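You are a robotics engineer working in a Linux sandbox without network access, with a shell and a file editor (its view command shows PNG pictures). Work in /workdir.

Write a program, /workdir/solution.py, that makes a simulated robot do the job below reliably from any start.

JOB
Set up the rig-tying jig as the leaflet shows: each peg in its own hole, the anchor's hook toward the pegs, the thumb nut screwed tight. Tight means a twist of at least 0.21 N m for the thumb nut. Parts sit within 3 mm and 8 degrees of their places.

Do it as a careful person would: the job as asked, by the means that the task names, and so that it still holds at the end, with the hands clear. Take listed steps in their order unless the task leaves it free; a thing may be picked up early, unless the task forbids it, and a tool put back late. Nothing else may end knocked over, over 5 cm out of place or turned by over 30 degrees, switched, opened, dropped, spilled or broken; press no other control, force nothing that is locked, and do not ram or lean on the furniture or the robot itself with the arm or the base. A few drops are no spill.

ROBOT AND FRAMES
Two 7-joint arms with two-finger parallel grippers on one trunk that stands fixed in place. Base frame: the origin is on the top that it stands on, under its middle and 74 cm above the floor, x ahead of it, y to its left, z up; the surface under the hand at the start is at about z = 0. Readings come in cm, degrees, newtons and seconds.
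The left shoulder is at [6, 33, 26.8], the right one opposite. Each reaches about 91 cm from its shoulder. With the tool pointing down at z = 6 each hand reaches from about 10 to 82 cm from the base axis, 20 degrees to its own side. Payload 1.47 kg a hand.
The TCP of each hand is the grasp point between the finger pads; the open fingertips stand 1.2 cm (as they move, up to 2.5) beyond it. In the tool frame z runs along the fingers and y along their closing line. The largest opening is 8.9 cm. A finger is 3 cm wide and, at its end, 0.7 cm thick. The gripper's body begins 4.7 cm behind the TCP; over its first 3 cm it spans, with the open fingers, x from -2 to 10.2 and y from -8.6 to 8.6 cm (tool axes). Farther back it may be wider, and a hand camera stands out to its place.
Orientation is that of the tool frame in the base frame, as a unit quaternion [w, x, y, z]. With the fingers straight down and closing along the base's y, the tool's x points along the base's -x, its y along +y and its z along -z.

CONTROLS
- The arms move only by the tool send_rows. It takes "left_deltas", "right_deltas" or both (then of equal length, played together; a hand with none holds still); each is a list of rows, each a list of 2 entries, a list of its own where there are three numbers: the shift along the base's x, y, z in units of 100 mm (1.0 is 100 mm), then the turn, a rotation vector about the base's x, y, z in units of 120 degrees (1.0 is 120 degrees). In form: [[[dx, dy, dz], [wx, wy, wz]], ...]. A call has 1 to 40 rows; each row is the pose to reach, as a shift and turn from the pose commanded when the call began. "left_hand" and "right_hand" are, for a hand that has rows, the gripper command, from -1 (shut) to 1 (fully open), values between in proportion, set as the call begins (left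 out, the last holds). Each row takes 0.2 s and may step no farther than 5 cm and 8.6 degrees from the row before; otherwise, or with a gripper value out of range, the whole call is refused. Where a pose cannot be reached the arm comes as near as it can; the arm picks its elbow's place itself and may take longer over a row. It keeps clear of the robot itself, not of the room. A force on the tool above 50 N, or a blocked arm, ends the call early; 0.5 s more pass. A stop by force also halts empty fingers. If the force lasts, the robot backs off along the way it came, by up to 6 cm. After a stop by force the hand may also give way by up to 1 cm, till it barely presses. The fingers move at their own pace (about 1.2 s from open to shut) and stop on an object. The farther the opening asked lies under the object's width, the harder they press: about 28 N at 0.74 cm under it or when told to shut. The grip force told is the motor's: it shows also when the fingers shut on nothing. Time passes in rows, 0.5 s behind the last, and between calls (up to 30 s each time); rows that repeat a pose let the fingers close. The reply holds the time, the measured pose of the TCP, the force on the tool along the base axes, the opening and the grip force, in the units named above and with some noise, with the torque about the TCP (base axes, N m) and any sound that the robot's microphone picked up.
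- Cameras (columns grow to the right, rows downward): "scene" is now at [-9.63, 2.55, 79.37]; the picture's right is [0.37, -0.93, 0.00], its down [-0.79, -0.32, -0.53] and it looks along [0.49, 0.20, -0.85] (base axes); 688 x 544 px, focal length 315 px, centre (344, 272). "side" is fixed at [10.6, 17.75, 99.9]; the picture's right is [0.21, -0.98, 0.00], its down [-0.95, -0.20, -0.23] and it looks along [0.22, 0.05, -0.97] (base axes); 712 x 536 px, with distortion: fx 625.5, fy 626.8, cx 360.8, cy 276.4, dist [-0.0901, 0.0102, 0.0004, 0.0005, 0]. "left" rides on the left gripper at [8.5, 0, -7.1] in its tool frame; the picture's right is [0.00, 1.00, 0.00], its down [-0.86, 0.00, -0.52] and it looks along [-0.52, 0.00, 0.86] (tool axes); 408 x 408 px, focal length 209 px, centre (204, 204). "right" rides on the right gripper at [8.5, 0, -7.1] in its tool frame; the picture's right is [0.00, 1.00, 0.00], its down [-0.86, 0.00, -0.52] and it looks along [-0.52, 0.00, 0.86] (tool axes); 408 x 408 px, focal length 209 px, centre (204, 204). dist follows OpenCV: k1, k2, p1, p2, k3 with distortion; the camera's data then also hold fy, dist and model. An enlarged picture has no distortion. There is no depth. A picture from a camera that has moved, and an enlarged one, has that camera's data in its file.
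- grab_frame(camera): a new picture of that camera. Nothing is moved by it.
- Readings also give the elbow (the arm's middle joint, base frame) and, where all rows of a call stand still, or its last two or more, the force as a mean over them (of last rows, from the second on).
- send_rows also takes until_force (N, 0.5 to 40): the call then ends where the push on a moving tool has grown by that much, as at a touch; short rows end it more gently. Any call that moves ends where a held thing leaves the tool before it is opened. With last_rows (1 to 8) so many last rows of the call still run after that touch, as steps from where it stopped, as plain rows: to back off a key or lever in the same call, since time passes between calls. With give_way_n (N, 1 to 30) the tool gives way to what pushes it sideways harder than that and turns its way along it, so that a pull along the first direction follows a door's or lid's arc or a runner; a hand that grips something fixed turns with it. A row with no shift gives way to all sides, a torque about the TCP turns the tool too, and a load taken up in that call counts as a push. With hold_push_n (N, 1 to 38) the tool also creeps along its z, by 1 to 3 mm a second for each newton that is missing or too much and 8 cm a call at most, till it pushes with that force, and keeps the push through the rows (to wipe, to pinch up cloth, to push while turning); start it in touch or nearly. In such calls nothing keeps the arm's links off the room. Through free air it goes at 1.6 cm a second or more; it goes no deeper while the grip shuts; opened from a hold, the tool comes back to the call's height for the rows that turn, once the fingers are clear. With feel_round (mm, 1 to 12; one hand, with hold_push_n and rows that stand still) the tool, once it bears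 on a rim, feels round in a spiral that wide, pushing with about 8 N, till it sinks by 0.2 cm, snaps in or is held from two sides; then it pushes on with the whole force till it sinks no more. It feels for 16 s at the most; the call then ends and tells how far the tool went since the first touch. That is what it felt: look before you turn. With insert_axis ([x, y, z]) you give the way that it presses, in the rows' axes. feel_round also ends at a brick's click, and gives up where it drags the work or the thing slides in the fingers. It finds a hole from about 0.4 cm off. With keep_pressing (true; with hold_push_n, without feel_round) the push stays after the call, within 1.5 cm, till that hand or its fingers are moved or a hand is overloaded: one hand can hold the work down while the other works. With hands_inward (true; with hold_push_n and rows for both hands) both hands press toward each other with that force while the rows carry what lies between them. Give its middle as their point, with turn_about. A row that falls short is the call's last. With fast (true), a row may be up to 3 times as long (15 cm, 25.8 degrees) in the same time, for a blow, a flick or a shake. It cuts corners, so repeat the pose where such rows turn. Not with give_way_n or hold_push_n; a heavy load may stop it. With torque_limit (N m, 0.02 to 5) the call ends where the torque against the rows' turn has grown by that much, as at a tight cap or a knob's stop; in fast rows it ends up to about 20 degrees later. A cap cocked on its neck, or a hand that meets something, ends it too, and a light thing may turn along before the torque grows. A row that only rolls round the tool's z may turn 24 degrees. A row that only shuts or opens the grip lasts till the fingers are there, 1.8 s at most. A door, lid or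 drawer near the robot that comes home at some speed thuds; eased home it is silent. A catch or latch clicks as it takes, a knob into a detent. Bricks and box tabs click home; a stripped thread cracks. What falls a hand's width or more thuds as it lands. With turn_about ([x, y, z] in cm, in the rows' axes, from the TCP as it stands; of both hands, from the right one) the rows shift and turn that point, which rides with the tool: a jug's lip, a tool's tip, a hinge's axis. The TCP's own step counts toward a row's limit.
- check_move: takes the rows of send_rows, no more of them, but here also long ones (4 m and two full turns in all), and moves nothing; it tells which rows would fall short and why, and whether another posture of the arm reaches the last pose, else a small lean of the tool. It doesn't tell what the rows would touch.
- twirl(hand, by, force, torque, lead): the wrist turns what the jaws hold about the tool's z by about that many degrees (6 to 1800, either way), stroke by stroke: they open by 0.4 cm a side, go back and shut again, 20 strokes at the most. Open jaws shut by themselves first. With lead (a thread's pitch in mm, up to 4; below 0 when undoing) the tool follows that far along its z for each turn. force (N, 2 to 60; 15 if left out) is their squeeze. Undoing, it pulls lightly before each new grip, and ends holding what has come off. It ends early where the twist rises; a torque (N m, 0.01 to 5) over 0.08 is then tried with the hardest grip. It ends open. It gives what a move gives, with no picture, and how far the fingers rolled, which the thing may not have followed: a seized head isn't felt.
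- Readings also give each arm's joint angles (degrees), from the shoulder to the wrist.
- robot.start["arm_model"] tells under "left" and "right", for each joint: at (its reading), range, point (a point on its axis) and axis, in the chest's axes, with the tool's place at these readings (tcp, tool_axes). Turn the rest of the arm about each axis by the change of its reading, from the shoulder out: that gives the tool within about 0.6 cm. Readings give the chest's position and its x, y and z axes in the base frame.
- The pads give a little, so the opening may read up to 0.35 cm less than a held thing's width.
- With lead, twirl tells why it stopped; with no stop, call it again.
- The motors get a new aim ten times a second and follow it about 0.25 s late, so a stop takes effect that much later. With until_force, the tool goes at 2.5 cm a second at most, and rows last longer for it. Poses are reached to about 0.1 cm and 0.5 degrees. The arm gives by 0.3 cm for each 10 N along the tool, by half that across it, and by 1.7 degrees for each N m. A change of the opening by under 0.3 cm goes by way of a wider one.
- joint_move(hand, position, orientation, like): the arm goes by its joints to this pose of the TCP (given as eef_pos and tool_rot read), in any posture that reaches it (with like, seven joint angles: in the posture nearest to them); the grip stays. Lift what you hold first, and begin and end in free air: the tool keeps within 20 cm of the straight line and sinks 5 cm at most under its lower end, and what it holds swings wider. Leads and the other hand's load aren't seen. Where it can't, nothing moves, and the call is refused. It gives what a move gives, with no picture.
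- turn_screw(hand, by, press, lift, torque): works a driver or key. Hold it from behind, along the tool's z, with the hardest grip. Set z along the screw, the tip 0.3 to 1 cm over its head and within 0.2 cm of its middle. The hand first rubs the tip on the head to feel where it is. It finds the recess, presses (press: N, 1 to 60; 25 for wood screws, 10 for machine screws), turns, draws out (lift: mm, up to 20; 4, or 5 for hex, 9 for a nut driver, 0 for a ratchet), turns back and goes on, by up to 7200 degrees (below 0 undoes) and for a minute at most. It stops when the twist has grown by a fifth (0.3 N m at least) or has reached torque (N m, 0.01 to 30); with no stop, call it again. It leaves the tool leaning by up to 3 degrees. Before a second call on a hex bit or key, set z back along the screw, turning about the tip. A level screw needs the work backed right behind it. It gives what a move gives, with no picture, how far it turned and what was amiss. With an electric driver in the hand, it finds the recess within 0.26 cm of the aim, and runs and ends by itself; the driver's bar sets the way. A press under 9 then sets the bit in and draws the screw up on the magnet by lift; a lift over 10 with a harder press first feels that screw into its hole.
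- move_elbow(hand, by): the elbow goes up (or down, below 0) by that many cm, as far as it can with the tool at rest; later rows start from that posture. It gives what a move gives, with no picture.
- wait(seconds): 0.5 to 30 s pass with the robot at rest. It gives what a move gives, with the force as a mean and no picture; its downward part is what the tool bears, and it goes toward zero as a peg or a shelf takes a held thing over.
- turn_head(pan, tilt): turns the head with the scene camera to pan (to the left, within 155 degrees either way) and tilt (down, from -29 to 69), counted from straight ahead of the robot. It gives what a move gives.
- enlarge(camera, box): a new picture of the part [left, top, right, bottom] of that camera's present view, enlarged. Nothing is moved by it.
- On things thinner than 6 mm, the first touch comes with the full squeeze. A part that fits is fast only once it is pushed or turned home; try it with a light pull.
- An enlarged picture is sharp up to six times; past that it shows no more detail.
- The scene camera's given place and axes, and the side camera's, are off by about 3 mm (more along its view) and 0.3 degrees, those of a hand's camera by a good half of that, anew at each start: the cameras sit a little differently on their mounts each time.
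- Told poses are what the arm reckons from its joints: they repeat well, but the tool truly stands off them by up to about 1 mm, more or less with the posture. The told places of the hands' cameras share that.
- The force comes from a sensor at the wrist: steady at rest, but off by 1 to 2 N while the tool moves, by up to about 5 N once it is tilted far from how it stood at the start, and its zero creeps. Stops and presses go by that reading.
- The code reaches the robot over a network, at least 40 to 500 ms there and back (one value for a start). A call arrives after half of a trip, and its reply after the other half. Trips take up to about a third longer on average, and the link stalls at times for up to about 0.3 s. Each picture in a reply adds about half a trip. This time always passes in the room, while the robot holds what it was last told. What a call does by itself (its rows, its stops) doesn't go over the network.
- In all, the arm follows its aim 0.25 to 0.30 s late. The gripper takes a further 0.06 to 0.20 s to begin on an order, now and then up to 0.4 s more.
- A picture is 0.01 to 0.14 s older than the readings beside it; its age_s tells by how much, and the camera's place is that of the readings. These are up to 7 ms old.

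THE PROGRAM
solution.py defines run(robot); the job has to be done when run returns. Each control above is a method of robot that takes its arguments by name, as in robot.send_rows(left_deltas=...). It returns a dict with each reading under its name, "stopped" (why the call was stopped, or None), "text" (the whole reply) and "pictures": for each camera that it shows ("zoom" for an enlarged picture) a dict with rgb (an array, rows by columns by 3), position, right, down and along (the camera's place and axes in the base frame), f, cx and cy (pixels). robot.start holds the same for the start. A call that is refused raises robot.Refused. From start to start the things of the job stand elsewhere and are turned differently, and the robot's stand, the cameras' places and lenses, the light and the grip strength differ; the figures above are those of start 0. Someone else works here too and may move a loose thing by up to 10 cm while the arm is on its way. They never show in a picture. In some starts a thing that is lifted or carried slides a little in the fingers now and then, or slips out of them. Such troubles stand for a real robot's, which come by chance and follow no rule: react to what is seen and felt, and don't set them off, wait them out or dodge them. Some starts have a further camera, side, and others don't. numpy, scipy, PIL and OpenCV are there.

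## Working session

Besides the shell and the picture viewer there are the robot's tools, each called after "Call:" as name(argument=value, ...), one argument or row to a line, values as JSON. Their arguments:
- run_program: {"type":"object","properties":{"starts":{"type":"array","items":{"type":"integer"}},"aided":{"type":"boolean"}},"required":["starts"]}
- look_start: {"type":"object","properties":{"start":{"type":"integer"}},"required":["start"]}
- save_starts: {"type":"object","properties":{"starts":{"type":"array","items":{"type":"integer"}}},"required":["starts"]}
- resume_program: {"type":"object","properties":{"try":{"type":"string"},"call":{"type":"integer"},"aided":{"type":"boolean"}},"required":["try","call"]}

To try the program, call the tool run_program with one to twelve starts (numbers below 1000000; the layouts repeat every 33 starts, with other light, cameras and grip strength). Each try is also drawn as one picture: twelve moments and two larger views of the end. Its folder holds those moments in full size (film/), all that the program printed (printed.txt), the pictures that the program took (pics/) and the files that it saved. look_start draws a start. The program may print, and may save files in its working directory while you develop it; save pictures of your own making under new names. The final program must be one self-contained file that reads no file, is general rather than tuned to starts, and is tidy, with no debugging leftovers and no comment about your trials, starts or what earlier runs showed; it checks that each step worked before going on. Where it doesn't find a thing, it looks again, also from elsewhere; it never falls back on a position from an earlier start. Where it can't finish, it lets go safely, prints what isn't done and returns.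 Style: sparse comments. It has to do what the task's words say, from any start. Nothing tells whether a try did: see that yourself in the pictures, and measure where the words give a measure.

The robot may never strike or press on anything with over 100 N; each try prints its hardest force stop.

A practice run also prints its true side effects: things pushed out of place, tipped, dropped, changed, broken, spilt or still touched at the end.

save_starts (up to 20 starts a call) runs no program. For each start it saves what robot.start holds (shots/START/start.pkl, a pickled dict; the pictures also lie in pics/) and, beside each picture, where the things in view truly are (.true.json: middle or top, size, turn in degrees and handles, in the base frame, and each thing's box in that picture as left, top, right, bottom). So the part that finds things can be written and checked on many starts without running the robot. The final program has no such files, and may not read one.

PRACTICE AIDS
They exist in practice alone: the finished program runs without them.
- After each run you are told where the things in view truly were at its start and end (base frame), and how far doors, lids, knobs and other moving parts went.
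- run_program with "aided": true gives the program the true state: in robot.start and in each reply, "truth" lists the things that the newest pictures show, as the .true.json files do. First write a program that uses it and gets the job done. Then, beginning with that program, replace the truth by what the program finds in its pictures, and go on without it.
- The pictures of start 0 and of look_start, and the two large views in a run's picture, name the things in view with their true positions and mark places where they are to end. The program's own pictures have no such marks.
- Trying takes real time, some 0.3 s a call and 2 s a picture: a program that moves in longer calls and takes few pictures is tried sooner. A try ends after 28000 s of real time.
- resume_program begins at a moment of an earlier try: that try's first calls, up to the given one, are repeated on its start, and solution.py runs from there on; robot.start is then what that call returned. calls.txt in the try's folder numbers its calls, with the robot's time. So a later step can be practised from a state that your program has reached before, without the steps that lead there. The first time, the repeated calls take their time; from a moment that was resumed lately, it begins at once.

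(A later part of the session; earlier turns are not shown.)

Call:
run_program(
  starts=[2,5,9,13,17,19],
  aided=true,
)

```text
start 2: the program ran to its end; ended at 91 s after 67 calls; force stops 0; side effects: none; picture: runs/010_start2/film.png
truly, at the start (base frame, cm): red peg middle [17.5, 49.3, 0.7], turned 179.0 degrees; blue peg middle [47.9, 46.0, 3.5], turned -55.0 degrees; yellow peg middle [16.9, 38.6, 0.7], turned -104.0 degrees; blue peg middle [36.2, 57.7, 2.3], turned -107.0 degrees; red peg middle [15.7, 16.9, 2.3], turned 19.0 degrees; hook anchor middle [43.3, 34.2, 3.4], turned -136.0 degrees; line guide middle [16.8, 54.7, 0.8], turned -159.0 degrees; felt pad middle [24.7, -0.5, 2.3], turned -90.0 degrees; leader spool middle [18.1, 24.4, 2.0], turned 83.0 degrees; brake disc middle [42.2, 16.0, 2.2], turned -90.0 degrees; thumb nut middle [48.0, 3.3, 2.0], turned 158.0 degrees; red boot sock middle [17.7, 74.4, 0.5], its own corners (two of the hem, then the upper outer ends) [[35.8, 70.0, 0.8], [18.4, 82.8, 0.3], [-1.6, 72.8, 0.3], [2.0, 66.5, 1.2]], the middle of its top edge [20.5, 73.3, 0.6], 100% lying open; red boot sock middle [17.7, 68.1, 0.3], its own corners (two of the hem, then the upper outer ends) [[35.8, 63.7, 0.6], [18.3, 76.5, 0.1], [-1.7, 66.6, 0.2], [2.0, 60.0, 0.6]], the middle of its top edge [20.5, 66.9, 0.2], 100% lying open; jig base middle [30.2, 23.0, 4.2], turned -90.0 degrees; jig kit board middle [35.2, 23.0, 1.3], turned -90.0 degrees; jig leaflet middle [62.7, 21.7, 13.3], turned -91.0 degrees
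truly, at the end (base frame, cm): red peg middle [17.5, 49.3, 0.7], turned 179.0 degrees; blue peg middle [47.9, 46.0, 3.5], turned -55.0 degrees; yellow peg middle [16.9, 38.6, 0.7], turned -104.0 degrees; blue peg middle [36.2, 57.7, 2.3], turned -107.0 degrees; red peg middle [15.7, 16.9, 2.3], turned 19.0 degrees; hook anchor middle [43.3, 34.2, 3.4], turned -136.0 degrees; line guide middle [16.8, 54.7, 0.8], turned -159.0 degrees; felt pad middle [24.7, -0.5, 2.3], turned -90.0 degrees; leader spool middle [18.1, 24.4, 2.0], turned 83.0 degrees; brake disc middle [42.2, 16.0, 2.2], turned -90.0 degrees; thumb nut middle [48.0, 3.3, 2.0], turned 158.0 degrees; red boot sock middle [17.7, 74.4, 0.5], its own corners (two of the hem, then the upper outer ends) [[35.8, 70.0, 0.8], [18.4, 82.8, 0.3], [-1.6, 72.8, 0.3], [2.0, 66.5, 1.2]], the middle of its top edge [20.5, 73.3, 0.6], 100% lying open; red boot sock middle [17.7, 68.1, 0.3], its own corners (two of the hem, then the upper outer ends) [[35.8, 63.7, 0.6], [18.3, 76.5, 0.1], [-1.7, 66.6, 0.2], [2.0, 60.0, 0.6]], the middle of its top edge [20.5, 66.9, 0.2], 100% lying open; jig base middle [30.2, 23.0, 4.2], turned -90.0 degrees; jig kit board middle [35.2, 23.0, 1.3], turned -90.0 degrees; green peg middle [29.7, 52.0, 3.6], turned -90.0 degrees

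start 5: the program ran to its end; ended at 111 s after 78 calls; force stops 0; side effects: none; picture: runs/010_start5/film.png
truly, at the start (base frame, cm): red peg middle [16.9, 9.5, 2.3], turned 124.0 degrees; blue peg middle [39.7, 26.3, 3.5], turned 99.0 degrees; yellow peg middle [18.6, 31.6, 2.3], turned 121.0 degrees; blue peg middle [45.4, 10.6, 3.5], turned 82.0 degrees; red peg middle [39.4, 3.5, 3.5], turned -122.0 degrees; hook anchor middle [27.4, 40.5, 1.7], turned -122.0 degrees; line guide middle [49.2, 16.7, 3.8], turned 125.0 degrees; felt pad middle [24.7, -20.5, 2.3], turned -90.0 degrees; leader spool middle [16.6, -11.0, 1.7], turned -118.0 degrees; brake disc middle [42.2, -4.0, 2.2], turned -90.0 degrees; thumb nut middle [47.3, -13.8, 2.0], turned -31.0 degrees; green peg middle [29.7, 32.0, 3.6], turned -90.0 degrees; jig leaflet middle [62.6, 2.2, 13.3], turned -90.0 degrees; jig base middle [30.2, 3.0, 4.2], turned -90.0 degrees; jig kit board middle [35.2, 3.0, 1.3], turned -90.0 degrees; yellow reel cloth middle [62.4, 33.4, 1.4], its own corners [[54.8, 42.9, 0.1], [53.9, 26.5, 0.1], [68.3, 25.3, 0.1], [69.6, 43.9, 0.1]], 37% lying open
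truly, at the end (base frame, cm): red peg middle [16.9, 9.5, 2.3], turned 124.0 degrees; blue peg middle [39.7, 26.3, 3.5], turned 99.0 degrees; yellow peg middle [18.6, 31.6, 2.3], turned 121.0 degrees; blue peg middle [45.4, 10.6, 3.5], turned 82.0 degrees; red peg middle [39.4, 3.5, 3.5], turned -122.0 degrees; hook anchor middle [27.4, 40.5, 1.7], turned -122.0 degrees; line guide middle [49.2, 16.7, 3.8], turned 125.0 degrees; felt pad middle [24.7, -20.5, 2.3], turned -90.0 degrees; leader spool middle [16.6, -11.0, 1.7], turned -118.0 degrees; brake disc middle [42.2, -4.0, 2.2], turned -90.0 degrees; thumb nut middle [47.3, -13.8, 2.0], turned -31.0 degrees; jig base middle [30.2, 3.0, 4.2], turned -90.0 degrees; jig kit board middle [35.2, 3.0, 1.3], turned -90.0 degrees; red boot sock middle [17.7, 54.4, 0.5], its own corners (two of the hem, then the upper outer ends) [[35.8, 50.0, 0.8], [18.4, 62.8, 0.3], [-1.6, 52.8, 0.3], [2.0, 46.5, 1.2]], the middle of its top edge [20.5, 53.3, 0.6], 100% lying open; red boot sock middle [17.7, 48.1, 0.3], its own corners (two of the hem, then the upper outer ends) [[35.8, 43.7, 0.6], [18.3, 56.5, 0.1], [-1.7, 46.6, 0.2], [2.0, 40.0, 0.6]], the middle of its top edge [20.5, 46.9, 0.2], 100% lying open

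start 9: the program ran to its end; ended at 90 s after 69 calls; force stops 0; side effects: none; picture: runs/010_start9/film.png
truly, at the start (base frame, cm): red peg middle [21.4, 24.0, 3.5], turned 93.0 degrees; blue peg middle [49.3, 26.6, 3.5], turned -42.0 degrees; yellow peg middle [41.6, 23.3, 3.5], turned -79.0 degrees; blue peg middle [44.3, 36.2, 3.5], turned 123.0 degrees; red peg middle [20.7, 10.7, 3.5], turned -58.0 degrees; hook anchor middle [18.3, 39.2, 2.2], turned -65.0 degrees; line guide middle [41.7, -15.6, 3.8], turned 65.0 degrees; felt pad middle [24.7, -20.5, 2.3], turned -90.0 degrees; leader spool middle [16.4, -24.8, 1.1], turned 66.0 degrees; brake disc middle [42.2, -4.0, 2.2], turned -90.0 degrees; thumb nut middle [15.0, -1.9, 0.8], turned 25.0 degrees; green peg middle [29.7, 32.0, 3.6], turned -90.0 degrees; jig kit board middle [35.2, 3.0, 1.3], turned -90.0 degrees; jig base middle [30.2, 3.0, 4.2], turned -90.0 degrees; jig leaflet middle [62.7, 3.0, 13.3], turned -90.0 degrees; yellow reel cloth middle [62.4, 33.5, 1.4], its own corners [[54.8, 42.9, 0.1], [53.9, 26.5, 0.1], [68.3, 25.3, 0.1], [69.6, 43.9, 0.1]], 37% lying open
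truly, at the end (base frame, cm): red peg middle [21.4, 24.0, 3.5], turned 93.0 degrees; blue peg middle [49.3, 26.6, 3.5], turned -42.0 degrees; yellow peg middle [41.6, 23.3, 3.5], turned -79.0 degrees; blue peg middle [44.3, 36.2, 3.5], turned 123.0 degrees; red peg middle [20.7, 10.7, 3.5], turned -58.0 degrees; hook anchor middle [18.3, 39.2, 2.2], turned -65.0 degrees; line guide middle [41.7, -15.6, 3.8], turned 65.0 degrees; felt pad middle [24.7, -20.5, 2.3], turned -90.0 degrees; leader spool middle [16.4, -24.8, 1.1], turned 66.0 degrees; brake disc middle [42.2, -4.0, 2.2], turned -90.0 degrees; thumb nut middle [15.0, -1.9, 0.8], turned 25.0 degrees; jig base middle [30.2, 3.0, 4.2], turned -90.0 degrees; jig kit board middle [35.2, 3.0, 1.3], turned -90.0 degrees; red boot sock middle [17.7, 54.4, 0.5], its own corners (two of the hem, then the upper outer ends) [[35.7, 50.1, 0.8], [18.3, 62.8, 0.3], [-1.6, 52.8, 0.3], [2.0, 46.5, 1.2]], the middle of its top edge [20.5, 53.3, 0.6], 100% lying open; red boot sock middle [17.7, 48.1, 0.3], its own corners (two of the hem, then the upper outer ends) [[35.8, 43.8, 0.6], [18.3, 56.5, 0.1], [-1.8, 46.6, 0.2], [2.0, 40.0, 0.6]], the middle of its top edge [20.5, 47.0, 0.2], 100% lying open

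start 13: the program ran to its end; ended at 93 s after 76 calls; force stops 0; side effects: none; picture: runs/010_start13/film.png
truly, at the start (base frame, cm): red peg middle [47.6, 9.4, 3.5], turned -18.0 degrees; blue peg middle [43.5, 25.1, 3.5], turned 136.0 degrees; yellow peg middle [47.0, 20.6, 3.5], turned -153.0 degrees; blue peg middle [16.7, 29.6, 0.7], turned -52.0 degrees; red peg middle [38.9, 31.4, 3.5], turned -13.0 degrees; hook anchor middle [20.0, 23.5, 3.4], turned 23.0 degrees; line guide middle [20.2, 8.9, 3.8], turned -87.0 degrees; felt pad middle [24.7, -20.5, 2.3], turned -90.0 degrees; leader spool middle [38.6, -24.5, 2.3], turned 17.0 degrees; brake disc middle [42.2, -4.0, 2.2], turned -90.0 degrees; thumb nut middle [17.6, -11.1, 1.4], turned 97.0 degrees; jig leaflet middle [62.5, 2.4, 13.3], turned -90.0 degrees; green peg middle [29.7, 32.0, 3.6], turned -90.0 degrees; jig base middle [30.2, 3.0, 4.2], turned -90.0 degrees; jig kit board middle [35.2, 3.0, 1.3], turned -90.0 degrees
truly, at the end (base frame, cm): red peg middle [47.6, 9.4, 3.5], turned -18.0 degrees; blue peg middle [43.5, 25.1, 3.5], turned 136.0 degrees; yellow peg middle [47.0, 20.6, 3.5], turned -153.0 degrees; blue peg middle [16.7, 29.6, 0.7], turned -52.0 degrees; red peg middle [38.9, 31.4, 3.5], turned -13.0 degrees; hook anchor middle [20.0, 23.5, 3.4], turned 23.0 degrees; line guide middle [20.2, 8.9, 3.8], turned -87.0 degrees; felt pad middle [24.7, -20.5, 2.3], turned -90.0 degrees; leader spool middle [38.6, -24.5, 2.3], turned 17.0 degrees; brake disc middle [42.2, -4.0, 2.2], turned -90.0 degrees; thumb nut middle [17.6, -11.1, 1.4], turned 97.0 degrees; jig base middle [30.2, 3.0, 4.2], turned -90.0 degrees; jig kit board middle [35.2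, 3.0, 1.3], turned -90.0 degrees; red boot sock middle [17.7, 54.4, 0.5], its own corners (two of the hem, then the upper outer ends) [[35.7, 50.1, 0.8], [18.3, 62.8, 0.3], [-1.6, 52.8, 0.3], [2.0, 46.5, 1.2]], the middle of its top edge [20.5, 53.3, 0.6], 100% lying open; red boot sock middle [17.7, 48.1, 0.3], its own corners (two of the hem, then the upper outer ends) [[35.8, 43.8, 0.6], [18.3, 56.5, 0.1], [-1.8, 46.6, 0.2], [2.0, 40.0, 0.6]], the middle of its top edge [20.5, 47.0, 0.2], 100% lying open

start 17: the program ran to its end; ended at 106 s after 76 calls; force stops 0; side effects: none; picture: runs/010_start17/film.png
truly, at the start (base frame, cm): red peg middle [17.4, 31.8, 2.3], turned 162.0 degrees; blue peg middle [24.1, 23.0, 1.9], turned -66.0 degrees; yellow peg middle [45.8, 7.9, 3.5], turned -100.0 degrees; blue peg middle [16.0, 4.0, 2.3], turned 166.0 degrees; red peg middle [19.5, 38.0, 2.3], turned 101.0 degrees; hook anchor middle [16.8, 12.0, 2.2], turned -2.0 degrees; line guide middle [39.9, 26.1, 3.8], turned 165.0 degrees; felt pad middle [24.7, -20.5, 2.3], turned -90.0 degrees; leader spool middle [36.9, -28.2, 2.3], turned 39.0 degrees; brake disc middle [42.2, -4.0, 2.2], turned -90.0 degrees; thumb nut middle [17.8, -8.4, 1.0], turned 163.0 degrees; green bait towel middle [51.9, 53.0, 1.6], its own corners [[40.9, 44.4, 1.2], [62.0, 45.2, 0.3], [59.9, 63.2, 0.6], [43.4, 59.9, 3.9]], 37% lying open; jig leaflet middle [62.7, 3.0, 13.3], turned -90.0 degrees; yellow reel cloth middle [62.4, 33.4, 1.4], its own corners [[54.8, 42.9, 0.1], [53.9, 26.5, 0.1], [68.3, 25.3, 0.1], [69.6, 43.9, 0.1]], 37% lying open; green peg middle [29.7, 32.0, 3.6], turned -90.0 degrees; jig base middle [30.2, 3.0, 4.2], turned -90.0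 degrees
truly, at the end (base frame, cm): red peg middle [17.4, 31.8, 2.3], turned 162.0 degrees; blue peg middle [24.1, 23.0, 1.9], turned -66.0 degrees; yellow peg middle [45.8, 7.9, 3.5], turned -100.0 degrees; blue peg middle [16.0, 4.0, 2.3], turned 166.0 degrees; red peg middle [19.5, 38.0, 2.3], turned 101.0 degrees; hook anchor middle [16.8, 12.0, 2.2], turned -2.0 degrees; line guide middle [39.9, 26.1, 3.8], turned 165.0 degrees; felt pad middle [24.7, -20.5, 2.3], turned -90.0 degrees; leader spool middle [36.9, -28.2, 2.3], turned 39.0 degrees; brake disc middle [42.2, -4.0, 2.2], turned -90.0 degrees; thumb nut middle [17.8, -8.4, 1.0], turned 163.0 degrees; jig base middle [30.2, 3.0, 4.2], turned -90.0 degrees; jig kit board middle [35.2, 3.0, 1.3], turned -90.0 degrees; red boot sock middle [17.7, 54.4, 0.5], its own corners (two of the hem, then the upper outer ends) [[35.8, 50.0, 0.8], [18.4, 62.8, 0.3], [-1.6, 52.8, 0.3], [2.0, 46.5, 1.2]], the middle of its top edge [20.5, 53.3, 0.6], 100% lying open; red boot sock middle [17.7, 48.1, 0.3], its own corners (two of the hem, then the upper outer ends) [[35.8, 43.7, 0.6], [18.3, 56.5, 0.1], [-1.7, 46.6, 0.2], [2.0, 40.0, 0.6]], the middle of its top edge [20.5, 46.9, 0.2], 100% lying open

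start 19: the program ran to its end; ended at 89 s after 68 calls; force stops 0; side effects: none; picture: runs/010_start19/film.png
truly, at the start (base frame, cm): red peg middle [16.3, 14.9, 2.3], turned 6.0 degrees; blue peg middle [40.9, 40.0, 2.3], turned 80.0 degrees; yellow peg middle [50.6, 19.6, 3.5], turned 104.0 degrees; blue peg middle [41.2, 31.0, 3.5], turned 77.0 degrees; red peg middle [48.5, -2.0, 3.5], turned -138.0 degrees; hook anchor middle [32.8, 38.6, 1.5], turned 13.0 degrees; line guide middle [17.5, 25.9, 2.6], turned -34.0 degrees; felt pad middle [24.7, -20.5, 2.3], turned -90.0 degrees; leader spool middle [15.6, -8.3, 1.1], turned 63.0 degrees; brake disc middle [42.2, -4.0, 2.2], turned -90.0 degrees; thumb nut middle [33.4, -27.3, 2.0], turned -167.0 degrees; jig leaflet middle [63.4, 2.0, 13.3], turned -89.0 degrees; green peg middle [29.7, 32.0, 3.6], turned -90.0 degrees; jig base middle [30.2, 3.0, 4.2], turned -90.0 degrees; jig kit board middle [35.2, 3.0, 1.3], turned -90.0 degrees; yellow reel cloth middle [62.4, 33.5, 1.4], its own corners [[54.8, 42.9, 0.1], [53.9, 26.5, 0.1], [68.3, 25.3, 0.1], [69.6, 43.9, 0.1]], 37% lying open
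truly, at the end (base frame, cm): red peg middle [16.3, 14.9, 2.3], turned 6.0 degrees; blue peg middle [40.9, 40.0, 2.3], turned 80.0 degrees; yellow peg middle [50.6, 19.6, 3.5], turned 104.0 degrees; blue peg middle [41.2, 31.0, 3.5], turned 77.0 degrees; red peg middle [48.5, -2.0, 3.5], turned -138.0 degrees; hook anchor middle [32.8, 38.6, 1.5], turned 13.0 degrees; line guide middle [17.5, 25.9, 2.6], turned -34.0 degrees; felt pad middle [24.7, -20.5, 2.3], turned -90.0 degrees; leader spool middle [15.6, -8.3, 1.1], turned 63.0 degrees; brake disc middle [42.2, -4.0, 2.2], turned -90.0 degrees; thumb nut middle [33.4, -27.3, 2.0], turned -167.0 degrees; jig base middle [30.2, 3.0, 4.2], turned -90.0 degrees; jig kit board middle [35.2, 3.0, 1.3], turned -90.0 degrees; red boot sock middle [17.7, 54.4, 0.5], its own corners (two of the hem, then the upper outer ends) [[35.7, 50.1, 0.8], [18.3, 62.8, 0.3], [-1.6, 52.8, 0.3], [2.0, 46.5, 1.2]], the middle of its top edge [20.5, 53.3, 0.6], 100% lying open; red boot sock middle [17.7, 48.1, 0.3], its own corners (two of the hem, then the upper outer ends) [[35.8, 43.8, 0.6], [18.3, 56.5, 0.1], [-1.8, 46.6, 0.2], [2.0, 40.0, 0.6]], the middle of its top edge [20.5, 47.0, 0.2], 100% lying open
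```

```bash
cd /workdir; ls -la runs/010*/data.pkl
```

```text
-rw-r--r-- 1 agent agent 8211959 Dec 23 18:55 runs/010_start13/data.pkl
-rw-r--r-- 1 agent agent 8589766 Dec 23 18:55 runs/010_start17/data.pkl
-rw-r--r-- 1 agent agent 7621527 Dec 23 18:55 runs/010_start19/data.pkl
-rw-r--r-- 1 agent agent 9603979 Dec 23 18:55 runs/010_start2/data.pkl
-rw-r--r-- 1 agent agent 9351073 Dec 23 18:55 runs/010_start5/data.pkl
-rw-r--r-- 1 agent agent 7769281 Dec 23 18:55 runs/010_start9/data.pkl
```

```bash
cd /workdir; cat > ds.py <<'EOF'
import pickle,cv2,numpy as np,glob
def load(s):
    d=pickle.load(open(glob.glob(f'/workdir/runs/01[01]_start{s}/data.pkl')[0],'rb'))
    for o in d['shots']: o['pic']={**o['cam'],'rgb':cv2.imdecode(o['png'],1)}
    d['truth']=list({(t['name'],tuple(t['centre'])):t for o in d['shots'] for t in o['truth'] if 'size' in t}.values())
    return d
def mont(ims,n,sz,out,labels=None):
    cs=[]
    hh=max(int(im.shape[0]*sz/max(im.shape[:2])) for im in ims)
    for i,im in enumerate(ims):
        if im.ndim==2: im=np.dstack([im]*3)
        h,w=im.shape[:2]; s=sz/max(h,w); im=cv2.resize(im,(int(w*s),int(h*s)),interpolation=cv2.INTER_AREA if s<1 else cv2.INTER_CUBIC)
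        c=np.zeros((hh,sz,3),np.uint8); c[:im.shape[0],:im.shape[1]]=im[:,:,::-1]
        if labels: cv2.putText(c,str(labels[i]),(3,13),0,.42,(255,0,255),1)
        cs.append(c)
    while len(cs)%n: cs.append(cs[0]*0)
    cv2.imwrite(out,np.vstack([np.hstack(cs[i:i+n]) for i in range(0,len(cs),n)]))
EOF
python - <<'EOF'
from ds import *
d=load(2); print([o['tag'] for o in d['shots']])
S=[o for o in d['shots'] if o['tag'] in('tile','leaflet')]; mont([o['pic']['rgb'] for o in S],3,600,'v/a.png')
ims=[];L=[]
for s in (2,5,9,13,17,19):
    d=load(s)
    for o in d['shots']:
        if o['tag']=='near':
            t=[t for t in d['truth'] if t['centre']==o['centre']][0]
            if t['tilt']>3 or 'anchor' in t['name'] or 'nut' in t['name']: ims.append(o['pic']['rgb'][54:-54,54:-54]); L.append(f"{s} {t['name'][-6:]} t{t['tilt']} {o['tilt']}")
mont(ims,8,225,'v/b.png',L)
EOF
```

```text
['scene', 'scene', 'tile', 'tile', 'tile', 'tile', 'tile', 'tile', 'tile', 'tile', 'tile', 'leaflet', 'cal', 'cal', 'cal', 'cal', 'wide', 'near', 'near', 'near', 'near', 'near', 'near', 'near', 'near', 'near', 'wide']
```

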